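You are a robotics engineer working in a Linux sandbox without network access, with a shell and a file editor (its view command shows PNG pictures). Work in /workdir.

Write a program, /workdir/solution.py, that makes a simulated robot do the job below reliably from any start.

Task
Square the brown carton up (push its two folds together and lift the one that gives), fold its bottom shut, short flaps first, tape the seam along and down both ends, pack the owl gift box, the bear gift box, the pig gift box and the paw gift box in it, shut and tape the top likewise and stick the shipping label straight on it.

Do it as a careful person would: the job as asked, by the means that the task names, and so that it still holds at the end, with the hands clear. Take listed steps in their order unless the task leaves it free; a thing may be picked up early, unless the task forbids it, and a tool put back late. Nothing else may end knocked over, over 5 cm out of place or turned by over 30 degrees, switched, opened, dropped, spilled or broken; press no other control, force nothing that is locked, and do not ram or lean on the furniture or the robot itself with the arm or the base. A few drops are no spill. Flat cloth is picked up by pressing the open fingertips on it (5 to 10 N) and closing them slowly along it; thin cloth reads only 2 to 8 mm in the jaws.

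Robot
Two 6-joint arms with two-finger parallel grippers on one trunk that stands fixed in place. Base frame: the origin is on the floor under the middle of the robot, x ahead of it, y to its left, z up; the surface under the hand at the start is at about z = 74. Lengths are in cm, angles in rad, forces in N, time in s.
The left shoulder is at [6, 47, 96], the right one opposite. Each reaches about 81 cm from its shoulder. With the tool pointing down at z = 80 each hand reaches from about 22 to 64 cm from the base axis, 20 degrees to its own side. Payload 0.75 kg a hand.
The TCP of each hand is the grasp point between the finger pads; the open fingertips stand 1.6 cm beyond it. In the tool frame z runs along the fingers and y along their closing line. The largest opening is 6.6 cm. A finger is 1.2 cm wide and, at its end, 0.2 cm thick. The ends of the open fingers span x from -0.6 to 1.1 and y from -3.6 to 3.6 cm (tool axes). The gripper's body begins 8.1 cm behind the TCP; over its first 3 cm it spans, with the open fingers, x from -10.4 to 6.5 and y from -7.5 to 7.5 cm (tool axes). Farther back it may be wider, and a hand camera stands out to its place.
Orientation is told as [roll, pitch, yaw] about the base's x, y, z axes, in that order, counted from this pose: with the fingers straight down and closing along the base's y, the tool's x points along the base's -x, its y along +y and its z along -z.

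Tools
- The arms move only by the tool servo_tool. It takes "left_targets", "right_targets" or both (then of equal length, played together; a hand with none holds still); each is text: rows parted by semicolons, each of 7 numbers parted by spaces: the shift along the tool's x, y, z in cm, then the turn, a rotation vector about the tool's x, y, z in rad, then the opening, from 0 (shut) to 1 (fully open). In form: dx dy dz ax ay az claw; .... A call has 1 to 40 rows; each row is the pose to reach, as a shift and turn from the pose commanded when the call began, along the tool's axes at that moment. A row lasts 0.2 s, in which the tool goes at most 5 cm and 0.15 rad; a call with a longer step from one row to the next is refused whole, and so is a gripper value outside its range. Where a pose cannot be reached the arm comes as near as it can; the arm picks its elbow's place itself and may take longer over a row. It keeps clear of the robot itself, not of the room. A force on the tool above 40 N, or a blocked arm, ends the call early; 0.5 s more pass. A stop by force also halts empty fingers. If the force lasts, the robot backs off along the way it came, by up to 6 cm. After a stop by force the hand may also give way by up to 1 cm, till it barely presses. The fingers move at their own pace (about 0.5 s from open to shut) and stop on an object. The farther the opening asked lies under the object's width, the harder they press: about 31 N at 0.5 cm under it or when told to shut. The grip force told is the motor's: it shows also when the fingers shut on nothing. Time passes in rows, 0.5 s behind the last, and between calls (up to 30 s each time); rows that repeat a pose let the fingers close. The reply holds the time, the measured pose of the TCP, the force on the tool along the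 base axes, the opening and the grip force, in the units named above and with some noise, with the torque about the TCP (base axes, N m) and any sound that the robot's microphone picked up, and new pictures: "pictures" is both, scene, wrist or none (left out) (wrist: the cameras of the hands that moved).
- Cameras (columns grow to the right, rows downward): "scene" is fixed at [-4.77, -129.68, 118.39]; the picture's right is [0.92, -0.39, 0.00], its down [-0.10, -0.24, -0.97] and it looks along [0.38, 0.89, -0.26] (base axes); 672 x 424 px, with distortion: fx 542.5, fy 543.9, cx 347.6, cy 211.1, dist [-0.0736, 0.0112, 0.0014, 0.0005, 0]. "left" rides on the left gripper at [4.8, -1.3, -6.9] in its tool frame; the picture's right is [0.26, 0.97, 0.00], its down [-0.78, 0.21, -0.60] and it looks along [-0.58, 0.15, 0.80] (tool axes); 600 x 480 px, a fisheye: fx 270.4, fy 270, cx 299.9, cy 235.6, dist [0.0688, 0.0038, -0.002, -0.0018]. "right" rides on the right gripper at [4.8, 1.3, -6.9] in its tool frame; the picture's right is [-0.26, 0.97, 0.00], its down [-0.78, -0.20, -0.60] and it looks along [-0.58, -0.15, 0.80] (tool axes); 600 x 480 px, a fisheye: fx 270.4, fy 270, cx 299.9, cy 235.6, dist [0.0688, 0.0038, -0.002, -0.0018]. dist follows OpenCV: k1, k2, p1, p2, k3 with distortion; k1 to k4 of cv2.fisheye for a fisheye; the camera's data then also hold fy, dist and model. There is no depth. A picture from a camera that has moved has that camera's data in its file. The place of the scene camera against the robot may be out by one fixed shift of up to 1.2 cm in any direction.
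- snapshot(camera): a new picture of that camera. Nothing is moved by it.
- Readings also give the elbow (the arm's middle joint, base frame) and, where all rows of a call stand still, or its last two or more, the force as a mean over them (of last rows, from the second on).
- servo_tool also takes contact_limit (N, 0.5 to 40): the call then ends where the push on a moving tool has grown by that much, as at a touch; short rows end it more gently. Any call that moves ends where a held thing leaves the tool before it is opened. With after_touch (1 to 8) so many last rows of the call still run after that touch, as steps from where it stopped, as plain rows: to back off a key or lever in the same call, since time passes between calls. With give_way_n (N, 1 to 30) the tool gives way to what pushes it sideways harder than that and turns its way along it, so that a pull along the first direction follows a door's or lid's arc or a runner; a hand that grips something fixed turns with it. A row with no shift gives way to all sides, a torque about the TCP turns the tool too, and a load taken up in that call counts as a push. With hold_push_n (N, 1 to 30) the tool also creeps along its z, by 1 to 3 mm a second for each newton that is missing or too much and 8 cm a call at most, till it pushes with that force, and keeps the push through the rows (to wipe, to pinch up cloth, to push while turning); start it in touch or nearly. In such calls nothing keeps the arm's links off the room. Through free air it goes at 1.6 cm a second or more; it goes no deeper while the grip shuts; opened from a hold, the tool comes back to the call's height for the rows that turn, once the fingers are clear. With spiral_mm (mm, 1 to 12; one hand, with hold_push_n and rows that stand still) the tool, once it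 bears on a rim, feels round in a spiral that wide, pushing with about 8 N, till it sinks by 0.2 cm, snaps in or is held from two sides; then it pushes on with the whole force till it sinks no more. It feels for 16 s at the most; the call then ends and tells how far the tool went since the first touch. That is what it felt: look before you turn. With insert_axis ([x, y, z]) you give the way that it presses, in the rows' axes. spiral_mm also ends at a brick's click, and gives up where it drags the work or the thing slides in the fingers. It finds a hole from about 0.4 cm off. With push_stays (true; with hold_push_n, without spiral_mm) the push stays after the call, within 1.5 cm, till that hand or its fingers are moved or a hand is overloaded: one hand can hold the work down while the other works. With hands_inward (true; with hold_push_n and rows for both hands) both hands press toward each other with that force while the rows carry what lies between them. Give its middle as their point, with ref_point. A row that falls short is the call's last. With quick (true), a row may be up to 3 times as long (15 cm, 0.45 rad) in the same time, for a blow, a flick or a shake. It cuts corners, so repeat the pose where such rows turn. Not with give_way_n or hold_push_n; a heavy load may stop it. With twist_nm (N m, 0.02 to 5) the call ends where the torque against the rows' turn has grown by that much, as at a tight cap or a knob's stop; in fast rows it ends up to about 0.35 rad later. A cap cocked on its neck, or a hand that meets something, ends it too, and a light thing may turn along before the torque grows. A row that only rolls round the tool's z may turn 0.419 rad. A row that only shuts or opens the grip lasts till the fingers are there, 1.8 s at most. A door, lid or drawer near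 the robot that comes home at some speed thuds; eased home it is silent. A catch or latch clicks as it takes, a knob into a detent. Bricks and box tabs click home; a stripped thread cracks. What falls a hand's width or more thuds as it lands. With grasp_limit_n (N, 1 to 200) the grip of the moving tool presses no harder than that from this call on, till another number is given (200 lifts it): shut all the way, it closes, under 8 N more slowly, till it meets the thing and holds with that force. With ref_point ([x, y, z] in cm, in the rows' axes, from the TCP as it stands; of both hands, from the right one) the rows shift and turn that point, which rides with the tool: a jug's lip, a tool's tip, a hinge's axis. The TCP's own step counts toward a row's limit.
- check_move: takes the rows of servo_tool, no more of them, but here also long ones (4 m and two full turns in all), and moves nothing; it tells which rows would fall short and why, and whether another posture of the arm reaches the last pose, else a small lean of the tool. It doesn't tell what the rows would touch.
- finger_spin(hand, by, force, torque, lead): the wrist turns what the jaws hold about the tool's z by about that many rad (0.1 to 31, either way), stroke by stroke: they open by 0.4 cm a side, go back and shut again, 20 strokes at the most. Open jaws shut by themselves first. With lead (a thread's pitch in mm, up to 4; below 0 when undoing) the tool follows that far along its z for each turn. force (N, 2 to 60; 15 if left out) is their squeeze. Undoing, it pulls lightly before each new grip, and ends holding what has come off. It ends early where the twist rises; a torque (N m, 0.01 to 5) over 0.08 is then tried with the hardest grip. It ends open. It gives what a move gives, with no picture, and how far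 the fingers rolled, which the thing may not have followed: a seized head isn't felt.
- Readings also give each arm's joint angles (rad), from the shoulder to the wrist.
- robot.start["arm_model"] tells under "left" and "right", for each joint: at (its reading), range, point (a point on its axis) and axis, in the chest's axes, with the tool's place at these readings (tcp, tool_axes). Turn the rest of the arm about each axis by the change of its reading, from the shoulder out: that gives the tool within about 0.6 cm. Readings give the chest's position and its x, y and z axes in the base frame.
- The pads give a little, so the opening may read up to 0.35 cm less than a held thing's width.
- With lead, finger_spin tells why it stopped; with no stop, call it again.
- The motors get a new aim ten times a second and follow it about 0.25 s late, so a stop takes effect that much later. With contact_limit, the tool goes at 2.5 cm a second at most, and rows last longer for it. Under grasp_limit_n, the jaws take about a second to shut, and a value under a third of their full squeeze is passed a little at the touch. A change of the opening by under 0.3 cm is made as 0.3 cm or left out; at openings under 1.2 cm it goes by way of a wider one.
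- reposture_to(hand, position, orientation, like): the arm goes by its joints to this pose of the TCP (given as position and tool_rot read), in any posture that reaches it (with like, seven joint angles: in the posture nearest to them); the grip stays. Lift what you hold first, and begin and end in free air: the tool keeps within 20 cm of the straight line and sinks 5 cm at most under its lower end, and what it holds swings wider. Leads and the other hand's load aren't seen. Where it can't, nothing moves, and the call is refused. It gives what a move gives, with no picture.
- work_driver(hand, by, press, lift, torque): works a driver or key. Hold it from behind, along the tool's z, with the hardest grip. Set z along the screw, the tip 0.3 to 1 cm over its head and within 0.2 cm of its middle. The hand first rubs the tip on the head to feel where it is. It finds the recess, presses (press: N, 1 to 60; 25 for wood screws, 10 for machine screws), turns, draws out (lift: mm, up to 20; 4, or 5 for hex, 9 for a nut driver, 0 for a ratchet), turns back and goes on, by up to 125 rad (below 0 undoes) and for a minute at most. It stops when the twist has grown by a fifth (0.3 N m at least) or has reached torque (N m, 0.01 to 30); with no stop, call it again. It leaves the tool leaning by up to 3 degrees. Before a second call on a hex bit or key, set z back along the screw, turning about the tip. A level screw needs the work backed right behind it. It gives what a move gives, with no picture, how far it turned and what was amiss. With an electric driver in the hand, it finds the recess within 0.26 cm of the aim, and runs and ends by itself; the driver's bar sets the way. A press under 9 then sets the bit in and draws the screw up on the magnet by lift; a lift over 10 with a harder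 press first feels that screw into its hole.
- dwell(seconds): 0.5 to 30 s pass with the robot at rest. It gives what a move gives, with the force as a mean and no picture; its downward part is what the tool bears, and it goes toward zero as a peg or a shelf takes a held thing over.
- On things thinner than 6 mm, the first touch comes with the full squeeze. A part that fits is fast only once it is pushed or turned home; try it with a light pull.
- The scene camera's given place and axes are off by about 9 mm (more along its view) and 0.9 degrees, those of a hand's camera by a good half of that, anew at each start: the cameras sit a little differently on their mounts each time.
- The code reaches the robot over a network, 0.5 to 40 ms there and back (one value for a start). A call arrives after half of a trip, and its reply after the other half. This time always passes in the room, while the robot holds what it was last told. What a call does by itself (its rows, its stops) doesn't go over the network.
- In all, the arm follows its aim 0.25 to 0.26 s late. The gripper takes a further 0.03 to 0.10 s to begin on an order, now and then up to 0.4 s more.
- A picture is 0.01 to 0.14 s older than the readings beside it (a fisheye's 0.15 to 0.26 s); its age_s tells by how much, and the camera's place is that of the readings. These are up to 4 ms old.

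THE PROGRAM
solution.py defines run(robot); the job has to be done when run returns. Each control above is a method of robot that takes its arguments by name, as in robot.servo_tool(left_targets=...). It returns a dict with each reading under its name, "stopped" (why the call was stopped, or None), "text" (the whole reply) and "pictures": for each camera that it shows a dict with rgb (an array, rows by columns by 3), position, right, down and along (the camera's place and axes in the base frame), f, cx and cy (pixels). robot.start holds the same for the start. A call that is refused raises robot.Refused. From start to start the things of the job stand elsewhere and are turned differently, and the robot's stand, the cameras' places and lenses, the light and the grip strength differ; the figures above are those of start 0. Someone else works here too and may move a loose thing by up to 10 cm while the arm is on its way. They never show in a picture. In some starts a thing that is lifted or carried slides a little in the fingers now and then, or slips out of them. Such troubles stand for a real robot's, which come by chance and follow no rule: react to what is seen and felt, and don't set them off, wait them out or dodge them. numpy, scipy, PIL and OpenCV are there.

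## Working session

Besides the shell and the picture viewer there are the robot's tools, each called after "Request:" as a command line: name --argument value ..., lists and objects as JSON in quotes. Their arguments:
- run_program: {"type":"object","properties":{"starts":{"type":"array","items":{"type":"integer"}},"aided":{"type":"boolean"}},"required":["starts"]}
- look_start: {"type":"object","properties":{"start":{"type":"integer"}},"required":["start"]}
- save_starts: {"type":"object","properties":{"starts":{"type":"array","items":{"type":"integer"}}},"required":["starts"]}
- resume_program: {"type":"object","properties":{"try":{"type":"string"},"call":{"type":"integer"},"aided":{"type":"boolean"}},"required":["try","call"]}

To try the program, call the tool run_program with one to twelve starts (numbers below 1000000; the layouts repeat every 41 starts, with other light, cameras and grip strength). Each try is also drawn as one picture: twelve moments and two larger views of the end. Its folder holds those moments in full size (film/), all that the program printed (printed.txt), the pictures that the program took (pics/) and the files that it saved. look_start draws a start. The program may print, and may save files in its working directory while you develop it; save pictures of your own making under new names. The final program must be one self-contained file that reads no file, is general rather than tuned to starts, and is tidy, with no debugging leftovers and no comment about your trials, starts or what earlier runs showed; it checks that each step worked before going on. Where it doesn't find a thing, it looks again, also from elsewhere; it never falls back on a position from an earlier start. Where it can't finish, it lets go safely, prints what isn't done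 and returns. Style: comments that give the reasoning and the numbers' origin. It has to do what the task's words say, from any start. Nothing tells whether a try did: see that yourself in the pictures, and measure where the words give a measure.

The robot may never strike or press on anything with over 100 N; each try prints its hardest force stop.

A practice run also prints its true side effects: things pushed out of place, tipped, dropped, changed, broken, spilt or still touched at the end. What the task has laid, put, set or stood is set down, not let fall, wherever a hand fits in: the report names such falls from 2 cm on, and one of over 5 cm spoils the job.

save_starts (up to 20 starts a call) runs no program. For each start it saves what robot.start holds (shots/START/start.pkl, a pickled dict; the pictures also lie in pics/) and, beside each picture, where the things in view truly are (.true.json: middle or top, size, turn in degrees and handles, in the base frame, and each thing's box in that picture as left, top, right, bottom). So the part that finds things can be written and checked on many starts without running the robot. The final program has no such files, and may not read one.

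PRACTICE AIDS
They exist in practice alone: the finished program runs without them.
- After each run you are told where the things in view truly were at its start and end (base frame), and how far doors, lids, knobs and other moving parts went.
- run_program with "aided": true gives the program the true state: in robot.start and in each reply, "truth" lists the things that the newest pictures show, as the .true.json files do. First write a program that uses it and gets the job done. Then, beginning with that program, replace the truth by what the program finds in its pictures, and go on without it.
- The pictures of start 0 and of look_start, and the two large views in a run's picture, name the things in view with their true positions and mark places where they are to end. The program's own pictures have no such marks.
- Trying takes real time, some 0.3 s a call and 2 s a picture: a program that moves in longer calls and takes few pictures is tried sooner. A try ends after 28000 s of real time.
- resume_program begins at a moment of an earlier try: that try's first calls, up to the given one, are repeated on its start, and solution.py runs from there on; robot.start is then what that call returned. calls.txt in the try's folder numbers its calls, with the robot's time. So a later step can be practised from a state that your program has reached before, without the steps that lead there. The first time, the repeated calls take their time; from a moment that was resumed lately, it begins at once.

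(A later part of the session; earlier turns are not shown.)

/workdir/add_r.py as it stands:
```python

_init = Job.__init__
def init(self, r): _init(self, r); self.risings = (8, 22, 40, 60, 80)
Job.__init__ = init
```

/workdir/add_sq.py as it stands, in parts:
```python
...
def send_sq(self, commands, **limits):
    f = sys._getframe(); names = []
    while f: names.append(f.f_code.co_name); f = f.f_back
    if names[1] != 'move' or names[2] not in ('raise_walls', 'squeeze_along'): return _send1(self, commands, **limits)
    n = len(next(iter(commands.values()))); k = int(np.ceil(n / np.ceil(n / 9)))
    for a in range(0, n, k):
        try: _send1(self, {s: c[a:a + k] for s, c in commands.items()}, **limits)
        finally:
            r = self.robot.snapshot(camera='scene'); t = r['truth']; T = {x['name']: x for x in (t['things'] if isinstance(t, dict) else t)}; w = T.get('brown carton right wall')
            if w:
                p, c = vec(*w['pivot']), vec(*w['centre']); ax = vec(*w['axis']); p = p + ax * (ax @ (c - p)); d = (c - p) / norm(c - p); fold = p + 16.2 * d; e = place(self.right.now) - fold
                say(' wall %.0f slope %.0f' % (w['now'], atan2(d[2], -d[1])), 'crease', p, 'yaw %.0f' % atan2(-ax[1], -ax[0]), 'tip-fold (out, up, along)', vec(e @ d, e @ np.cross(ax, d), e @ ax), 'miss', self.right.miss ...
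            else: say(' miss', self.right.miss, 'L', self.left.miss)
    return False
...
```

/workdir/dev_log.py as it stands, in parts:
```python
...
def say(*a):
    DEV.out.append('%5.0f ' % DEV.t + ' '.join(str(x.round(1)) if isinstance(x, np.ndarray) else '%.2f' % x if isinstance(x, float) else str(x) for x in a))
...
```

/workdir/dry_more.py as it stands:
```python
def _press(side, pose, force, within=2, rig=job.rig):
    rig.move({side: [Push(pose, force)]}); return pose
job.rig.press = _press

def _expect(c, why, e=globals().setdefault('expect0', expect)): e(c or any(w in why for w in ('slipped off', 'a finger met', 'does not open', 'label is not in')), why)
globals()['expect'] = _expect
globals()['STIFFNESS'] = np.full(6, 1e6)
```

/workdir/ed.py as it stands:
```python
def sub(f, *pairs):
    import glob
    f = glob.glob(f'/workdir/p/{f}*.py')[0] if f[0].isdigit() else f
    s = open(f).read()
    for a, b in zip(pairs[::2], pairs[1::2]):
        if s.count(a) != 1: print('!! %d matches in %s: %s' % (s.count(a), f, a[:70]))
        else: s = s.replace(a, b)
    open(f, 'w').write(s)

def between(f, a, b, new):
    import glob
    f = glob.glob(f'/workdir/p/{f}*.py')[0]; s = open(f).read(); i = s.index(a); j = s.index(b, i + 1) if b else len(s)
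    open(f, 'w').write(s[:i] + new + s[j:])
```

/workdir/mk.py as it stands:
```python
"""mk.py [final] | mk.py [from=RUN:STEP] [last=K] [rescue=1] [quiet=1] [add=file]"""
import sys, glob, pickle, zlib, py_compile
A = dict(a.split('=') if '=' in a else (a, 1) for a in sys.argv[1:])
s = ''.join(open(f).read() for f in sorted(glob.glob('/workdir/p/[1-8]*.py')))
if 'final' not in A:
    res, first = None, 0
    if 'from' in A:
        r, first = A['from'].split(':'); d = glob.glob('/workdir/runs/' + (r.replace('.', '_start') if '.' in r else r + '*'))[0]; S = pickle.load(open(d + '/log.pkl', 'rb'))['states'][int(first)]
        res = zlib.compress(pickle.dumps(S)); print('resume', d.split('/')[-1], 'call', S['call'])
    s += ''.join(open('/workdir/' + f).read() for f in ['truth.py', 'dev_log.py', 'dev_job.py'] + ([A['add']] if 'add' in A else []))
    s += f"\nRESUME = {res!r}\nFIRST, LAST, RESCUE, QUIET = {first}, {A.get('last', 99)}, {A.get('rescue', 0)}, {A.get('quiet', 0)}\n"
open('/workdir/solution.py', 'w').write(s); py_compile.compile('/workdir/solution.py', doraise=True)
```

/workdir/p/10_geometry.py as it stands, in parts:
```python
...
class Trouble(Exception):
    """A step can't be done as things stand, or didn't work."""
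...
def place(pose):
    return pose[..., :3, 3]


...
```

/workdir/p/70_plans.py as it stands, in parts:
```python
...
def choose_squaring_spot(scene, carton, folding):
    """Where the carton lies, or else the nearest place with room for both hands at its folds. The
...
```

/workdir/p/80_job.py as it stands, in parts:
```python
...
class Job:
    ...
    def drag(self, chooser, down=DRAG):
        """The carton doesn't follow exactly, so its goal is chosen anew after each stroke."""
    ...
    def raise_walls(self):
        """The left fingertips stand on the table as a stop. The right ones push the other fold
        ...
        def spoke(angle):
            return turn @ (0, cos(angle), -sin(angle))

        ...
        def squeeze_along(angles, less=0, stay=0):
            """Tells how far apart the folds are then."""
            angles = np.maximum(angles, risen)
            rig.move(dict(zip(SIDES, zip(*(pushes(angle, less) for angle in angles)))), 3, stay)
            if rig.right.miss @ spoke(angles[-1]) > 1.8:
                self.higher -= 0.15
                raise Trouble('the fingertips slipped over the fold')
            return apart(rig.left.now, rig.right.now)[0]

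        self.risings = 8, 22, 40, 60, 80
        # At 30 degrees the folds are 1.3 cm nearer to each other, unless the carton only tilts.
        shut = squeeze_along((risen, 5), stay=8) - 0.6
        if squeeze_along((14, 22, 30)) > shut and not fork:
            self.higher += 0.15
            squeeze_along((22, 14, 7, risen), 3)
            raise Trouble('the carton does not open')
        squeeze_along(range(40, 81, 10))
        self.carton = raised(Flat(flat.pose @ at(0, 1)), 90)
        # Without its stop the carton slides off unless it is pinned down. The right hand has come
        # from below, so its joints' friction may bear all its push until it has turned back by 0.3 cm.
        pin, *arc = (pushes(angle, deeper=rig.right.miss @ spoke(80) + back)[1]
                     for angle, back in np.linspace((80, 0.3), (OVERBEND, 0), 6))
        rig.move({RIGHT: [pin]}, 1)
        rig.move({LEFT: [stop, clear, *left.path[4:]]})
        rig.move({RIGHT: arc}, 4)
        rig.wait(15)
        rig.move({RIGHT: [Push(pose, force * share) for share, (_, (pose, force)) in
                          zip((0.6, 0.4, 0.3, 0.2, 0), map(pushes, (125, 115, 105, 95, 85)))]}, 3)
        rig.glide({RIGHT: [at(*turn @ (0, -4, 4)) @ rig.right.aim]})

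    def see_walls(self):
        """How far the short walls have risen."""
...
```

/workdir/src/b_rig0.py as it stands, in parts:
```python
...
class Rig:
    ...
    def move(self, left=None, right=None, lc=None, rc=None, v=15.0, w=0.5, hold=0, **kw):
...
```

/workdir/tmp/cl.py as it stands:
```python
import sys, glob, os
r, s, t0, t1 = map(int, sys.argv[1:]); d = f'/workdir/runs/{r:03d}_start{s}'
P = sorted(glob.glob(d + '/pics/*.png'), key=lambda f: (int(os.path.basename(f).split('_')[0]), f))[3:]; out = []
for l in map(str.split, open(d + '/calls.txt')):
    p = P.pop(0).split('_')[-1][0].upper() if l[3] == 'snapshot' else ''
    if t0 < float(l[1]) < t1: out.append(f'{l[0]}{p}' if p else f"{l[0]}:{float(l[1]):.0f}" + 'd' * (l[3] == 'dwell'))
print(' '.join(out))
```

```bash
cd /workdir; grep -v "press \|see carton lrs" runs/140_start225/out.txt | cut -c1-150 | sed -n 28,200p | head -70; python3 tmp/cl.py 140 225 420 500
```

```text
 1196 #26 see carton rs 1.10 err [-0.   0.3  0.  -0.7]
 1206    square/l 0.9 other x=0 lean=40 swin=0 roll=90
 1261    held [ 29.6  -4.7  77.2 -83.1] [-69   1   0   0   0]
 1273 #28 see carton rs 1.03 err [-0.5  0.3 -0.2  0.1] [1 2 0 3 0] true [ 29.6  -4.7  77.2 -83.1] [-69   1   0   0   0]
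 1320 #30 see carton rs 1.11 err [-0.   0.5  0.   0. ]
 1331 #31 BAD carton lrs 1.12 err [ 0.5  0.5  0.  -0.6]
 1386    held [ 30.    4.1  78.2 -78.5] [-66   0   0   0   0]
 1393 TROUBLE the carton does not stay square < 
 1402 == 3 square the carton up
 1406 #32 BAD carton rs 0.72 err [-0.6  0.3  1.3  1.3] [-8 -1  0  0  0] true [ 30.    4.1  78.2 -78.5] [-66   0  -2  -1   0]
 1442 #33 BAD carton lrs 0.56 err [-0.6  0.3  1.3  1.3] [-8 -1 -1  0  0] true [ 30.    4.1  78.2 -78.5] [-66   0   0  -1   0]
 1456 #34 BAD carton ls 0.70 err [-0.4 -0.1  1.5 -0.3] [-7  0 -2 -1  1] true [ 30.    4.1  78.2 -78.5] [-66   0   0   1   0]
 1471 #35 BAD carton lrs 0.57 err [-0.4 -0.1  1.5 -0.3] [-7  0 -2 -1  1] true [ 30.    4.1  78.2 -78.5] [-66   0   0   1   0]
 1484 #36 BAD carton ls 0.68 err [-0.4 -0.1  1.5 -0.3] [-7  0 -2 -1  1] true [ 30.    4.1  78.2 -78.5] [-66   0   0   1   0]
 1490 #37 BAD carton ls 0.74 err [-0.7 -0.2  1.6 -0.7] [-8  0  0 -1 -2] true [ 30.    4.1  78.2 -78.5] [-66   0   0   1   0]
 1507 #38 BAD carton lrs 0.59 err [-0.7 -0.2  1.6 -0.7] [-8  0  0  0 -2] true [ 30.    4.1  78.2 -78.5] [-66   0   0   0   0]
 1521 #39 BAD carton ls 0.66 err [-0.7 -0.2  1.6 -0.7] [-8  0  0 -1 -2] true [ 30.    4.1  78.2 -78.5] [-66   0   0   1   0]
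 1528 #40 BAD carton ls 0.76 err [-0.7 -0.3  1.5 -0.8] [-8  0  0 -1 -2] true [ 30.    4.1  78.2 -78.5] [-66   0   0   1   0]
 1546 #41 BAD carton lrs 0.56 err [-0.7 -0.3  1.5 -0.8] [-8  0  0 -1 -2] true [ 30.    4.1  78.2 -78.5] [-66   0   0   1   0]
 1559 #42 BAD carton ls 0.70 err [-0.4  0.1  1.5 -0.5] [-7  0  0  1  0] true [ 30.    4.   78.3 -78.5] [-66   0   0   1   0]
 1575 #43 BAD carton lrs 0.63 err [-0.5 -0.1  1.6 -0.5] [-7  0  0  0  0] true [ 30.    4.1  78.2 -78.5] [-66   0   0   2   0]
 1588 #44 BAD carton ls 0.68 err [-0.5 -0.1  1.6 -0.5] [-7  0  0  1  0] true [ 30.    4.1  78.2 -78.5] [-66   0   0   1   0]
 1594 #45 BAD carton ls 0.77 err [-0.7 -0.2  1.5 -0.7] [-8  1  0  0 -2] true [ 30.    4.1  78.2 -78.5] [-66   0   0   1   0]
 1611 #46 BAD carton lrs 0.58 err [-0.7 -0.2  1.5 -0.7] [-8  1  0  0 -2] true [ 30.    4.1  78.2 -78.5] [-66   0   0   1   0]
 1624 #47 BAD carton ls 0.69 err [-0.7 -0.2  1.5 -0.7] [-8  1  0  0 -2] true [ 30.    4.1  78.2 -78.5] [-66   0   0   1   0]
 1631 #48 BAD carton ls 0.77 err [-0.7 -0.2  1.5 -0.6] [-7  2  0  0 -2] true [ 30.    4.1  78.2 -78.5] [-66   0   0   1   0]
 1638 #49 BAD carton ls 0.74 err [-0.6 -0.2  1.5 -0.6] [-7  2  0 -1 -1] true [ 30.    4.1  78.2 -78.5] [-66   0   0   1   0]
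 1638 TROUBLE there is no room for the hands at the carton < square_up:2382 raise_walls:2317 approach:2188 approach:2897
 1648 == 3 square the carton up
 1655 #50 BAD carton rs 0.77 err [-0.6  0.7  0.9  0.6] [-7  1  0 -1  0] true [ 30.    4.1  78.2 -78.5] [-66   0   0   1   0]
 1690 #51 BAD carton lrs 0.63 err [-0.6  0.7  0.9  0.6] [-7  1  0 -1  0] true [ 30.    4.1  78.2 -78.5] [-66   0   0   1   0]
 1703 #52 BAD carton ls 0.75 err [-0.4 -0.1  1.4 -0.6] [-5  2 -1  3  1] true [ 30.    4.1  78.2 -78.5] [-66   0   0   1   0]
 1720 #53 BAD carton lrs 0.59 err [-0.4 -0.1  1.4 -0.6] [-5  2 -1  0  1] true [ 30.    4.1  78.2 -78.5] [-66   0   0   4   0]
 1732 #54 BAD carton ls 0.69 err [-0.4 -0.1  1.4 -0.6] [-5  2 -1  3  1] true [ 30.    4.1  78.2 -78.5] [-66   0   0   1   0]
 1739 #55 BAD carton ls 0.78 err [-0.7 -0.2  1.5 -0.5] [-7  1  0  1 -1] true [ 30.    4.1  78.2 -78.5] [-66   0   0   1   0]
 1756 #56 BAD carton lrs 0.57 err [-0.7 -0.2  1.5 -0.5] [-7  1  0  0 -1] true [ 30.    4.1  78.2 -78.5] [-66   0   0   2   0]
 1769 #57 BAD carton ls 0.69 err [-0.7 -0.2  1.5 -0.5] [-7  1  0  1 -1] true [ 30.    4.1  78.2 -78.5] [-66   0   0   1   0]
 1776 #58 BAD carton ls 0.77 err [-0.7 -0.2  1.4 -0.6] [-7  3  0  1 -2] true [ 30.    4.1  78.2 -78.5] [-66   0   0   1   0]
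 1793 #59 BAD carton lrs 0.59 err [-0.7 -0.2  1.4 -0.6] [-7  3  0  1 -2] true [ 30.    4.1  78.2 -78.5] [-66   0   0   1   0]
 1806 #60 BAD carton ls 0.67 err [-0.7 -0.2  1.4 -0.6] [-7  3  0  1 -2] true [ 30.    4.1  78.2 -78.5] [-66   0   0   1   0]
 1813 #61 BAD carton ls 0.78 err [-0.7 -0.1  1.4 -0.6] [-7  3  1  0 -2] true [ 30.    4.1  78.2 -78.5] [-66   0   0   1   0]
 1830 #62 BAD carton lrs 0.59 err [-0.7 -0.1  1.4 -0.6] [-7  3  1  0 -2] true [ 30.    4.1  78.2 -78.5] [-66   0   0   1   0]
 1843 #63 BAD carton ls 0.69 err [-0.7 -0.1  1.4 -0.6] [-7  3  1  0 -2] true [ 30.    4.1  78.2 -78.5] [-66   0   0   1   0]
 1851 #64 BAD carton ls 0.78 err [-0.7 -0.2  1.3 -0.5] [-7  3  0  0 -3] true [ 30.    4.1  78.2 -78.5] [-66   0   0   1   0]
 1869 #65 BAD carton lrs 0.57 err [-0.7 -0.2  1.3 -0.5] [-7  3  0  0 -3] true [ 30.    4.1  78.2 -78.5] [-66   0   0   1   0]
 1883 #66 BAD carton ls 0.69 err [-0.7 -0.2  1.3 -0.5] [-7  3  0  0 -3] true [ 30.    4.1  78.2 -78.5] [-66   0   0   1   0]
 1891 #67 BAD carton ls 0.77 err [-0.7 -0.2  1.3 -0.5] [-6  4  0  1 -3] true [ 30.    4.1  78.2 -78.5] [-66   0   0   1   0]
 1899 #68 BAD carton ls 0.75 err [-0.6 -0.1  1.2 -0.4] [-6  4 -1  0 -2] true [ 30.    4.1  78.2 -78.5] [-66   0   0   1   0]
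 1899 TROUBLE there is no room for the hands at the carton < square_up:2382 raise_walls:2317 approach:2188 approach:2897
 1909 == 3 square the carton up
 1916 #69 BAD carton rs 0.77 err [-0.6  0.6  0.7  0.3] [-7  3  0  0  1] true [ 30.    4.1  78.2 -78.5] [-66   0   0   1   0]
 1952 #70 BAD carton lrs 0.62 err [-0.6  0.6  0.7  0.3] [-7  3  0  0  1] true [ 30.    4.1  78.2 -78.5] [-66   0   0   1   0]
 1966 #71 BAD carton ls 0.70 err [-0.4  0.   1.2 -0.2] [-6  3 -1  1  0] true [ 30.    4.1  78.2 -78.5] [-66   0   0   1   0]
 1983 #72 BAD carton lrs 0.57 err [-0.4  0.   1.2 -0.2] [-6  3 -1  0  0] true [ 30.    4.1  78.2 -78.5] [-66   0   0   2   0]
 1996 #73 BAD carton ls 0.70 err [-0.5 -0.   1.2 -0. ] [-6  5 -1  2 -1] true [ 30.    4.1  78.2 -78.5] [-66   0   0   1   0]
 2013 #74 BAD carton lrs 0.62 err [-0.5 -0.   1.2 -0. ] [-6  5 -1  0 -1] true [ 30.    4.1  78.2 -78.5] [-66   0   0   3   0]
 2026 #75 BAD carton ls 0.71 err [-0.4 -0.   1.3 -0.2] [-6  4  0  3 -1] true [ 30.    4.1  78.2 -78.5] [-66   0   0   1   0]
 2043 #76 BAD carton lrs 0.61 err [-0.4 -0.   1.3 -0.2] [-6  4  0  0 -1] true [ 30.    4.1  78.2 -78.5] [-66   0   0   4   0]
 2056 #77 BAD carton ls 0.73 err [-0.4 -0.1  1.2 -0.2] [-5  4 -1  4 -1] true [ 30.    4.1  78.2 -78.5] [-66   0   0   1   0]
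 2073 #78 BAD carton lrs 0.61 err [-0.4 -0.1  1.2 -0.2] [-5  4 -1  0 -1] true [ 30.    4.1  78.2 -78.5] [-66   0   0   5   0]
 2086 #79 BAD carton ls 0.70 err [-0.5 -0.   1.2  0. ] [-6  6  0  4 -1] true [ 30.    4.1  78.2 -78.5] [-66   0   0   1   0]
 2103 #80 BAD carton lrs 0.61 err [-0.5 -0.   1.2  0. ] [-6  6  0  4 -1] true [ 30.    4.1  78.2 -78.5] [-66   0   0   1   0]
 2116 #81 BAD carton ls 0.71 err [-0.5 -0.   1.2 -0. ] [-6  6 -1  4 -2] true [ 30.    4.1  78.2 -78.5] [-66   0   0   1   0]
 2122 #82 BAD carton ls 0.72 err [-0.4  0.   1.1 -0.2] [-6  5 -1  3 -1] true [ 30.    4.   78.3 -78.5] [-66   0   0   1   0]
 2122 TROUBLE there is no room for the hands at the carton < square_up:2382 raise_walls:2317 approach:2188 approach:2897
 2132 == 3 square the carton up
 2139 #83 BAD carton rs 0.80 err [-0.6  0.6  0.8  0.7] [-6  4  0  3  0] true [ 30.    4.1  78.2 -78.5] [-66   0   0   1   0]
 2174 #84 BAD carton lrs 0.62 err [-0.6  0.6  0.8  0.7] [-6  4  0  3  0] true [ 30.    4.1  78.2 -78.5] [-66   0   0   1   0]
 2187 #85 BAD carton ls 0.74 err [-0.4 -0.1  1.1 -0.4] [-4  4 -1  4  0] true [ 30.    4.1  78.2 -78.5] [-66   0   0   1   0]
 2202 #86 BAD carton lrs 0.63 err [-0.4 -0.1  1.1 -0.4] [-4  4 -1  0  0] true [ 30.    4.1  78.2 -78.5] [-66   0   0   5   0]Traceback (most recent call last):
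  File "/workdir/tmp/cl.py", line 5, in <module>
    p = P.pop(0).split('_')[-1][0].upper() if l[3] == 'snapshot' else ''
        ~~~~~^^^
IndexError: pop from empty list
```

```bash
cd /workdir && export OMP_NUM_THREADS=1 OPENBLAS_NUM_THREADS=1 && cat > add_once.py <<'EOF'

def _sq(self):
    self.see_walls()
    self.drag(lambda: choose_squaring_spot(self.scene, self.carton, self.folding)[0])
    self.raise_walls()
Job.square_up = _sq
EOF
python3 mkf.py 133 225 190 3 3 'raised(Flat(at(36.5,-14,TABLE)), 90)' add_r.py add_sq.py add_once.py
```

```text
folding [ 36.  -10.   92.1] 143 skew 0.0 flaps [0. 0. 0. 0.] taping [ 36.  -10.   92.1] 143 skew 0.0 flaps [0. 0. 0. 0.] packing [34.   6.  84.3] 95 skew 0.0 flaps [-20. -20. -45. -45.]
```

Request:
resume_program --try "133_start225" --call 190 --aided true

```text
start 225: the program ran to its end; ended at 529 s after 79 calls; force stops 0; side effects: none; picture: runs/141_start225/film.png
truly, at the start (base frame, cm): brown carton middle [41.5, -13.0, 74.2], turned -90.0 degrees; owl gift box middle [47.9, 23.3, 76.1], turned 175.0 degrees; brown carton inside top [37.0, -13.0, 82.3], turned -90.0 degrees; bear gift box middle [35.7, 25.4, 75.6], turned -128.0 degrees; pig gift box middle [41.5, 5.7, 75.7], turned -113.0 degrees; paw gift box middle [28.4, 2.5, 75.4], turned 163.0 degrees; shipping label middle [53.5, 11.5, 81.5], turned -90.0 degrees; brown carton left bottom flap middle [32.8, -10.0, 74.8], turned to 0.0 degrees (shut 90.0, open 0.0); brown carton front bottom flap middle [32.4, -13.0, 74.2], turned to 0.0 degrees (shut 90.0, open 0.0); brown carton left wall middle [41.5, -10.0, 74.8], turned to 2.0 degrees (shut 90.0, open 0.0); brown carton back bottom flap middle [32.4, -29.0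, 75.1], turned to 0.0 degrees (shut 90.0, open 0.0); label feeder middle [56.1, 11.5, 77.7], turned -90.0 degrees; brown carton back wall middle [41.5, -29.0, 75.1], turned to 178.0 degrees (shut 90.0, open 0.0); brown carton left top flap middle [50.2, -10.0, 74.8], turned to 0.0 degrees (shut 90.0, open 0.0); brown carton right bottom flap middle [32.7, -32.0, 74.5], turned to -0.0 degrees (shut 90.0, open 0.0); brown carton front top flap middle [50.6, -13.0, 74.2], turned to 0.0 degrees (shut 90.0, open 0.0)
truly, at the end (base frame, cm): brown carton middle [35.0, -4.8, 74.2], turned -89.0 degrees; owl gift box middle [54.2, 27.9, 76.1], turned -179.0 degrees; brown carton inside top [30.6, -4.9, 82.3], turned -89.0 degrees; bear gift box middle [34.3, 28.0, 75.6], turned 120.0 degrees; pig gift box middle [42.1, 35.7, 75.7], turned -150.0 degrees; paw gift box middle [54.3, 39.6, 75.4], turned 170.0 degrees; shipping label middle [53.5, 11.5, 81.5], turned -90.0 degrees; brown carton back bottom flap middle [26.0, -19.6, 81.0], turned to 0.2 degrees (shut 90.0, open 0.0); brown carton back wall middle [35.2, -19.5, 81.0], turned to 156.4 degrees (shut 90.0, open 0.0); brown carton right bottom flap middle [26.5, -23.3, 77.4], turned to 0.0 degrees (shut 90.0, open 0.0); little owl middle [31.5, 51.0, 75.9], turned -90.0 degrees; brown carton right wall middle [35.2, -23.3, 77.4], turned to 23.6 degrees (shut 90.0, open 0.0); brown carton back top flap middle [44.3, -19.4, 81.0], turned to 0.1 degrees (shut 90.0, open 0.0); picket fence middle [39.5, 52.5, 75.9], turned -90.0 degrees; brown carton right top flap middle [44.0, -23.1, 77.4], turned to 0.3 degrees (shut 90.0, open 0.0); picket fence middle [47.0, 51.0, 75.9], turned -90.0 degrees
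truly, parts that move: brown carton left bottom flap turns from 90 (shut) to 0 (open) degrees: 0 at the start, 0 to 0.9 on the way, 0 at the end; brown carton front bottom flap turns from 90 (shut) to 0 (open) degrees: 0 at the start, 0 to 1.2 on the way, 1 at the end; brown carton left wall turns from 90 (shut) to 0 (open) degrees: 2 at the start, 2 to 95.1 on the way, 23.6 at the end; brown carton back bottom flap turns from 90 (shut) to 0 (open) degrees: 0 at the start, 0 to 0.2 on the way, 0.2 at the end; brown carton back wall turns from 90 (shut) to 0 (open) degrees: 178 at the start, 84.9 to 178 on the way, 156.4 at the end; brown carton left top flap turns from 90 (shut) to 0 (open) degrees: 0 at the start, 0 to 0.1 on the way, 0.1 at the end; brown carton right bottom flap turns from 90 (shut) to 0 (open) degrees: -0 at the start, -0 to 0.1 on the way, 0 at the end; brown carton front top flap turns from 90 (shut) to 0 (open) degrees: 0 at the start, 0 to 0.9 on the way, 0.2 at the end
Done.
```

```bash
cd /workdir; cut -c1-170 runs/141_start225/out.txt | sed 's/tip-fold (out, up, along)/tf/' | head -50
```

```text
  378 == 3 square the carton up
  383 #0 BAD carton rs 0.92 err [-0.3 -0.5 -1.   0.7] [ 9 -1  0 -1 -3] true [  33.6  -10.6   79.2 -103.3] [-52   0   1   1   0]
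  412 #1 see carton lrs 0.87 err [-0.1  0.3 -0.  -0.7] [ 0 -1  1  0  0] true [  33.6  -10.6   79.2 -103.3] [-52   0   1   0   0]
  424   press right [ 0.   0.  -0.7]
  430   press left [ 0.   0.  -0.8]
  445 #2 see carton rs 1.12 err [-0.4  0.4  0.   0.6]
  456 #3 see carton lrs 1.06 err [0.1 0.6 0.  0.1]
  456    square/l 0.4 other x=-2.5 lean=40 swin=0 roll=90
  469  wall 4 slope 4 crease [ 34.8 -24.2  74.3] yaw -4 tf [-0.5 -0.4  2.5] miss [-0.   0.  -0.1] F  L [-0. -0. -0.]
  471  wall 4 slope 4 crease [ 34.8 -24.1  74.3] yaw -4 tf [-0.4 -0.4  2.5] miss [-0.   0.  -0.1] F  L [ 0. -0. -0.]
  473  wall 5 slope 4 crease [ 34.7 -23.9  74.3] yaw -5 tf [-0.5 -0.5  2.5] miss [-0.4  0.4 -0.7] F  L [ 0.1 -0.1 -0. ]
  475  wall 10 slope 9 crease [ 34.7 -23.7  74.3] yaw -5 tf [-0.5 -0.5  2.5] miss [-0.4  0.7  0.6] F  L [ 0.4  0.1 -0. ]
  477  wall 10 slope 9 crease [ 34.7 -23.7  74.3] yaw -5 tf [-0.6 -0.5  2.5] miss [-0.4  0.7  0.6] F  L [ 0.4  0.1 -0. ]
  479  wall 24 slope 23 crease [ 34.6 -23.7  74.3] yaw -6 tf [-0.6 -0.4  2.5] miss [-0.6 -0.4 -2.4] F  L [ 0.4  0.1 -0. ]
  480  wall 35 slope 34 crease [ 34.4 -23.8  74.3] yaw -6 tf [-0.7 -0.4  2.6] miss [-0.9  1.   0.3] F  L [ 0.4  0.1 -0. ]
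  483  wall 52 slope 51 crease [ 34.2 -23.9  74.4] yaw -7 tf [-0.8 -0.2  2.5] miss [-1.6 -6.9 -3.9] F  L [ 0.4  0.1 -0. ]
  485  wall 68 slope 67 crease [ 34.  -23.9  74.4] yaw -7 tf [-0.9 -0.1  2.5] miss [-1.3 -3.1 -1.6] F  L [ 0.4  0.1 -0. ]
  487  wall 77 slope 79 crease [ 33.8 -23.9  75.8] yaw -8 tf [-2.7 -0.2  2.8] miss [-1.2  0.3 -1. ] F  L [ 0.4  0.1 -0. ]
  489  wall 76 slope 79 crease [ 34.1 -23.9  76. ] yaw -7 tf [-4.1 -0.1  2.9] miss [-1.   0.3 -0.9] F  L [ 0.4  0.1 -0. ]
  491  wall 72 slope 75 crease [ 34.2 -22.8  76.4] yaw -6 tf [-4.2 -0.4  2.9] miss [-1.   0.4 -0.9] F  L [ -0.6 -10.6 -16.9]
  493  wall 63 slope 53 crease [ 32.1 -17.5  78.8] yaw -17 tf [-4.1 -2.2  1.7] miss [-1.   0.4 -0.9] F  L [-0.2 -5.2 -8.9]
  495  wall 24 slope 22 crease [ 35.1 -15.8  74.3] yaw 1 tf [-1.8  8.8  4.3] miss [-1.1  0.5 -0.9] F  L [-0.1  0.1 -0.2]
  497  wall 24 slope 22 crease [ 35.1 -15.8  74.3] yaw 1 tf [-6.  10.1  4. ] miss [-1.7 -7.9  2.2] F  L [-0.3  0.3 -0.1]
  499  wall 24 slope 22 crease [ 35.1 -15.8  74.3] yaw 1 tf [-10.   10.1   3.3] miss [-1.1 -4.2  0.7] F  L [-0.3  0.3 -0.1]
  501  wall 24 slope 22 crease [ 35.1 -15.8  74.3] yaw 1 tf [-13.7   9.2   2.5] miss [-0.3 -1.1 -1.5] F  L [-0.3  0.3 -0.1]
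  516    held [ 30.1 -12.3  77.6 -89.4] [-66   0   0   1   0]
  518  wall 24 slope 22 crease [ 35.1 -15.8  74.3] yaw 1 tf [-10.1  12.1   2.9] miss [ 0.1  8.2 -2.5] F  L [-0.3  0.3 -0.1]
  521  wall 24 slope 22 crease [ 35.1 -15.8  74.3] yaw 1 tf [-5.6 12.1  3.2] miss [-0.2  4.1 -0.8] F  L [-0.3  0.3 -0.1]
  523  wall 24 slope 22 crease [ 35.1 -15.8  74.3] yaw 1 tf [-1.4 11.   3.3] miss [-0.2 -0.2 -0.1] F  L [-0.3  0.3 -0.1]
  529 real 199 s, 48 calls, 31 pictures
```

```bash
cd /workdir && export OMP_NUM_THREADS=1 OPENBLAS_NUM_THREADS=1 && cat > tmp/e.py <<'EOF'
from ed import *
sub('80', '''        self.risings = 8, 22, 40, 60, 80
''', '''        def too_low(way_back, why):
            self.higher += 0.15
            squeeze_along(way_back, 3)
            raise Trouble(why)

        self.risings = 8, 22, 40, 60, 80
''', '''            self.higher += 0.15
            squeeze_along((22, 14, 7, risen), 3)
            raise Trouble('the carton does not open')
''', '''            too_low((22, 14, 7, risen), 'the carton does not open')
''', '''        rig.move({RIGHT: [pin]}, 1)
''', '''        rig.move({RIGHT: [pin]}, 1, stay=3)
        if rig.right.miss @ spoke(80) > 0.3:
            too_low(range(70, 20, -10), 'the fingertips slide down the wall')
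''')
EOF
PYTHONPATH=. python3 tmp/e.py && cat > add_n.py <<'EOF'

_rw = Job.raise_walls; _N = [0]
def raise_walls(self):
    _N[0] += 1
    if _N[0] > 3: raise SystemError('enough')
    _rw(self)
Job.raise_walls = raise_walls
_mv = Rig.move
def move3(self, ways, *a, **k):
    import sys
    r = _mv(self, ways, *a, **k)
    if sys._getframe(1).f_code.co_name in ('raise_walls', 'squeeze_along'):
        say(' R', place(self.right.now), self.right.miss, 'L', self.left.miss)
    return r
Rig.move = move3
EOF
python3 mkf.py 133 225 190 3 3 'raised(Flat(at(36.5,-14,TABLE)), 90)' add_r.py add_n.py
```

```text
folding [ 36.  -10.   92.1] 143 skew 0.0 flaps [0. 0. 0. 0.] taping [ 36.  -10.   92.1] 143 skew 0.0 flaps [0. 0. 0. 0.] packing [34.   6.  84.3] 95 skew 0.0 flaps [-20. -20. -45. -45.]
```

Request:
resume_program --try "133_start225" --call 190 --aided true

```text
start 225: the program ran to its end; ended at 583 s after 75 calls; force stops 0; side effects: none; picture: runs/142_start225/film.png
truly, at the start (base frame, cm): brown carton middle [41.5, -13.0, 74.2], turned -90.0 degrees; owl gift box middle [47.9, 23.3, 76.1], turned 175.0 degrees; brown carton inside top [37.0, -13.0, 82.3], turned -90.0 degrees; bear gift box middle [35.7, 25.4, 75.6], turned -128.0 degrees; pig gift box middle [41.5, 5.7, 75.7], turned -113.0 degrees; paw gift box middle [28.4, 2.5, 75.4], turned 163.0 degrees; shipping label middle [53.5, 11.5, 81.5], turned -90.0 degrees; brown carton left bottom flap middle [32.8, -10.0, 74.8], turned to 0.0 degrees (shut 90.0, open 0.0); brown carton front bottom flap middle [32.4, -13.0, 74.2], turned to 0.0 degrees (shut 90.0, open 0.0); brown carton left wall middle [41.5, -10.0, 74.8], turned to 2.0 degrees (shut 90.0, open 0.0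); brown carton back bottom flap middle [32.4, -29.0, 75.1], turned to 0.0 degrees (shut 90.0, open 0.0); label feeder middle [56.1, 11.5, 77.7], turned -90.0 degrees; brown carton back wall middle [41.5, -29.0, 75.1], turned to 178.0 degrees (shut 90.0, open 0.0); brown carton left top flap middle [50.2, -10.0, 74.8], turned to 0.0 degrees (shut 90.0, open 0.0); brown carton right bottom flap middle [32.7, -32.0, 74.5], turned to -0.0 degrees (shut 90.0, open 0.0); brown carton front top flap middle [50.6, -13.0, 74.2], turned to 0.0 degrees (shut 90.0, open 0.0)
truly, at the end (base frame, cm): brown carton middle [35.9, -13.3, 74.2], turned -96.0 degrees; brown carton inside top [31.5, -12.8, 82.3], turned -96.0 degrees; bear gift box middle [34.3, 28.0, 75.6], turned 120.0 degrees; shipping label middle [53.5, 11.5, 81.5], turned -90.0 degrees; brown carton right wall middle [34.7, -24.0, 82.4], turned to 93.1 degrees (shut 90.0, open 0.0); brown carton right bottom flap middle [26.0, -23.0, 82.3], turned to 0.1 degrees (shut 90.0, open 0.0); brown carton back wall middle [36.0, -12.4, 90.5], turned to 86.9 degrees (shut 90.0, open 0.0); brown carton right top flap middle [43.4, -24.9, 82.3], turned to 0.3 degrees (shut 90.0, open 0.0); brown carton back bottom flap middle [26.9, -11.4, 90.5], turned to 0.1 degrees (shut 90.0, open 0.0); brown carton back top flap middle [45.1, -13.4, 90.5], turned to 0.0 degrees (shut 90.0, open 0.0); little owl middle [31.5, 51.0, 75.9], turned -90.0 degrees; picket fence middle [39.5, 52.5, 75.9], turned -90.0 degrees; picket fence middle [47.0, 51.0, 75.9], turned -90.0 degrees; red tape gun middle [44.4, -56.1, 76.9], turned 10.0 degrees; brown carton front bottom flap middle [26.8, -12.3, 74.2], turned to 0.2 degrees (shut 90.0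, open 0.0); brown carton front top flap middle [45.0, -14.3, 74.2], turned to 0.2 degrees (shut 90.0, open 0.0)
truly, parts that move: brown carton left bottom flap turns from 90 (shut) to 0 (open) degrees: 0 at the start, 0 to 0.9 on the way, -0 at the end; brown carton front bottom flap turns from 90 (shut) to 0 (open) degrees: 0 at the start, 0 to 1.2 on the way, 0.2 at the end; brown carton left wall turns from 90 (shut) to 0 (open) degrees: 2 at the start, 2 to 135 on the way, 93.1 at the end; brown carton back bottom flap turns from 90 (shut) to 0 (open) degrees: 0 at the start, 0 to 0.1 on the way, 0.1 at the end; brown carton back wall turns from 90 (shut) to 0 (open) degrees: 178 at the start, 45 to 178 on the way, 86.9 at the end; brown carton left top flap turns from 90 (shut) to 0 (open) degrees: 0 at the start, 0 to 0 on the way, -0 at the end; brown carton right bottom flap turns from 90 (shut) to 0 (open) degrees: -0 at the start, -0 to 0.1 on the way, 0.1 at the end; brown carton front top flap turns from 90 (shut) to 0 (open) degrees: 0 at the start, 0 to 0.9 on the way, 0.2 at the end
Could not square the carton up: the fingertips slide down the wall
Done.
```

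```bash
cd /workdir; cut -c1-150 runs/142_start225/out.txt | head -70
```

```text
  378 == 3 square the carton up
  383 #0 BAD carton rs 0.92 err [-0.4 -0.5 -1.1  0.9] [10  0  0 -1 -2] true [  33.6  -10.6   79.2 -103.3] [-52   0   1   1   0]
  409 #1 see carton lrs 0.87 err [-0.1  0.3 -0.1 -0.6] [0 1 0 0 0] true [  33.6  -10.6   79.2 -103.3] [-52   0   1  -1   0]
  422   press right [ 0.   0.  -0.7]
  427   press left [ 0.   0.  -0.8]
  443 #2 see carton rs 1.09 err [-0.3  0.4  0.   0.7]
  454 #3 see carton lrs 1.00 err [-0.1  0.2  0.   0.9]
  454    square/l 0.5 other x=-2.5 lean=40 swin=0 roll=90
  468  R [ 31.3 -40.2  74.9] [-0.  -0.  -0.1] L [ 0. -0.  0.]
  473  R [ 31.  -39.5  76.5] [-0.3  0.7  0.7] L [0.3 0.1 0. ]
  476  R [ 30.7 -37.1  82.6] [-0.7  0.9  0.2] L [0.3 0.1 0. ]
  481  R [ 30.9 -26.7  89.2] [-1.1  0.3 -0.9] L [0.3 0.1 0. ]
  484  R [ 31.  -26.4  87.9] [-1.   0.4 -0.9] L [0.3 0.1 0. ]
  490  R [ 30.9 -37.1  82.5] [-0.5  0.9  0.1] L [ 0.3  0.1 -0. ]
  490 TROUBLE the fingertips slide down the wall < square_up:2387 raise_walls:2974 raise_walls:2365
  500 == 3 square the carton up
  507 #4 see carton rs 1.03 err [-0.4  0.4 -0.4  0.4] [0 1 0 0 0] true [ 29.9 -20.2  77.7 -95.1] [-65   0   0   0   0]
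  517 #5 see carton lrs 0.92 err [-0.1  0.1 -0.3 -0.2] [ 3  3  0  0 -1] true [ 29.9 -20.2  77.7 -95.1] [-65   0   0  -1   0]
  517    square/l 0.5 other x=0 lean=40 swin=20 roll=90
  528  R [ 33.5 -36.9  81.5] [ 0.1 -0.1 -0. ] L [ 0.4  0.2 -0. ]
  532  R [ 32.9 -35.8  81.7] [-0.5  1.   0.1] L [ 0.4  0.1 -0. ]
  534  R [ 32.7 -35.4  82.4] [-0.7  1.1  0.3] L [ 0.4  0.1 -0. ]
  539  R [ 33.7 -25.1  89.4] [-0.7  0.4 -0.4] L [ 0.3  0.1 -0. ]
  541  R [ 33.8 -24.4  89.5] [-0.6  0.9  0.4] L [ 0.3  0.1 -0. ]
  546  R [ 33.9 -24.4  89.5] [-0.6  0.9  0.4] L [-0.2 -0.1 -0. ]
  550  R [ 36.  -12.9  85.1] [ 0.3 -0.8 -0.3] L [-0.2 -0.1 -0.1]
  566    held [ 32.   -6.5  80.  -96.3] [45  0  0  0  0]
  571  R [ 34.5 -24.2  90. ] [-0.1 -0.1 -0. ] L [-0.2 -0.1 -0.1]
  578 #6 see carton rs 1.00 err [-0.2  0.1  0.1  0.9] [0 1 0 1 0] true [ 30.9 -12.3  82.4 -96.3] [3 0 0 0 0]
  583 real 301 s, 57 calls, 18 pictures
```

```bash
cd /workdir && export OMP_NUM_THREADS=1 OPENBLAS_NUM_THREADS=1 && awk 'length > 120' p/*.py; python3 dry.py "[38,5]" 0.0 2>&1 | tail; python3 mk.py final && cp solution.py final_143.py && rm -rf p_bak20 && cp -r p p_bak20 && wc solution.py && cat tmp/fin.py | head -40; python3 tmp/fin.py 133
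```

```text
38l cpu71: 
5l cpu96: 
  2740  17602 139448 solution.py
"""fin.py RUN: for each try, the four tape-check pictures (cropped) and the last one"""
exec(open('d2.py').read())
ims=[];names=[]
for d in sorted(glob.glob('runs/%s_*'%sys.argv[1])):
    if 'Done.' not in open(d+'/printed.txt').read(): continue
    fs=sorted(glob.glob(d+'/pics/*.png'),key=lambda f:int(os.path.basename(f).split('_')[0]))
    n=[int(os.path.basename(f).split('_')[0]) for f in fs]; c=[f[:-4].split('_')[-1] for f in fs]
    k=[i for i in range(2,len(fs)) if c[i]==c[i-2]!='scene' and c[i-1]=='scene' and n[i]-n[i-2]==2]
    pick=[fs[i] for i in (k if len(k)<=4 else k[:2]+k[-2:])]+[[f for f in fs if f.endswith('right.png')][-1]]
    if len(k)!=4: print(d,len(k),'tape looks')
    for f in pick:
        im=np.array(Image.open(f).convert('RGB'))[::-1,::-1]; ims.append(im[170:470,120:450]); names.append(d.split('start')[-1])
sheet(ims,10,165,names)
```

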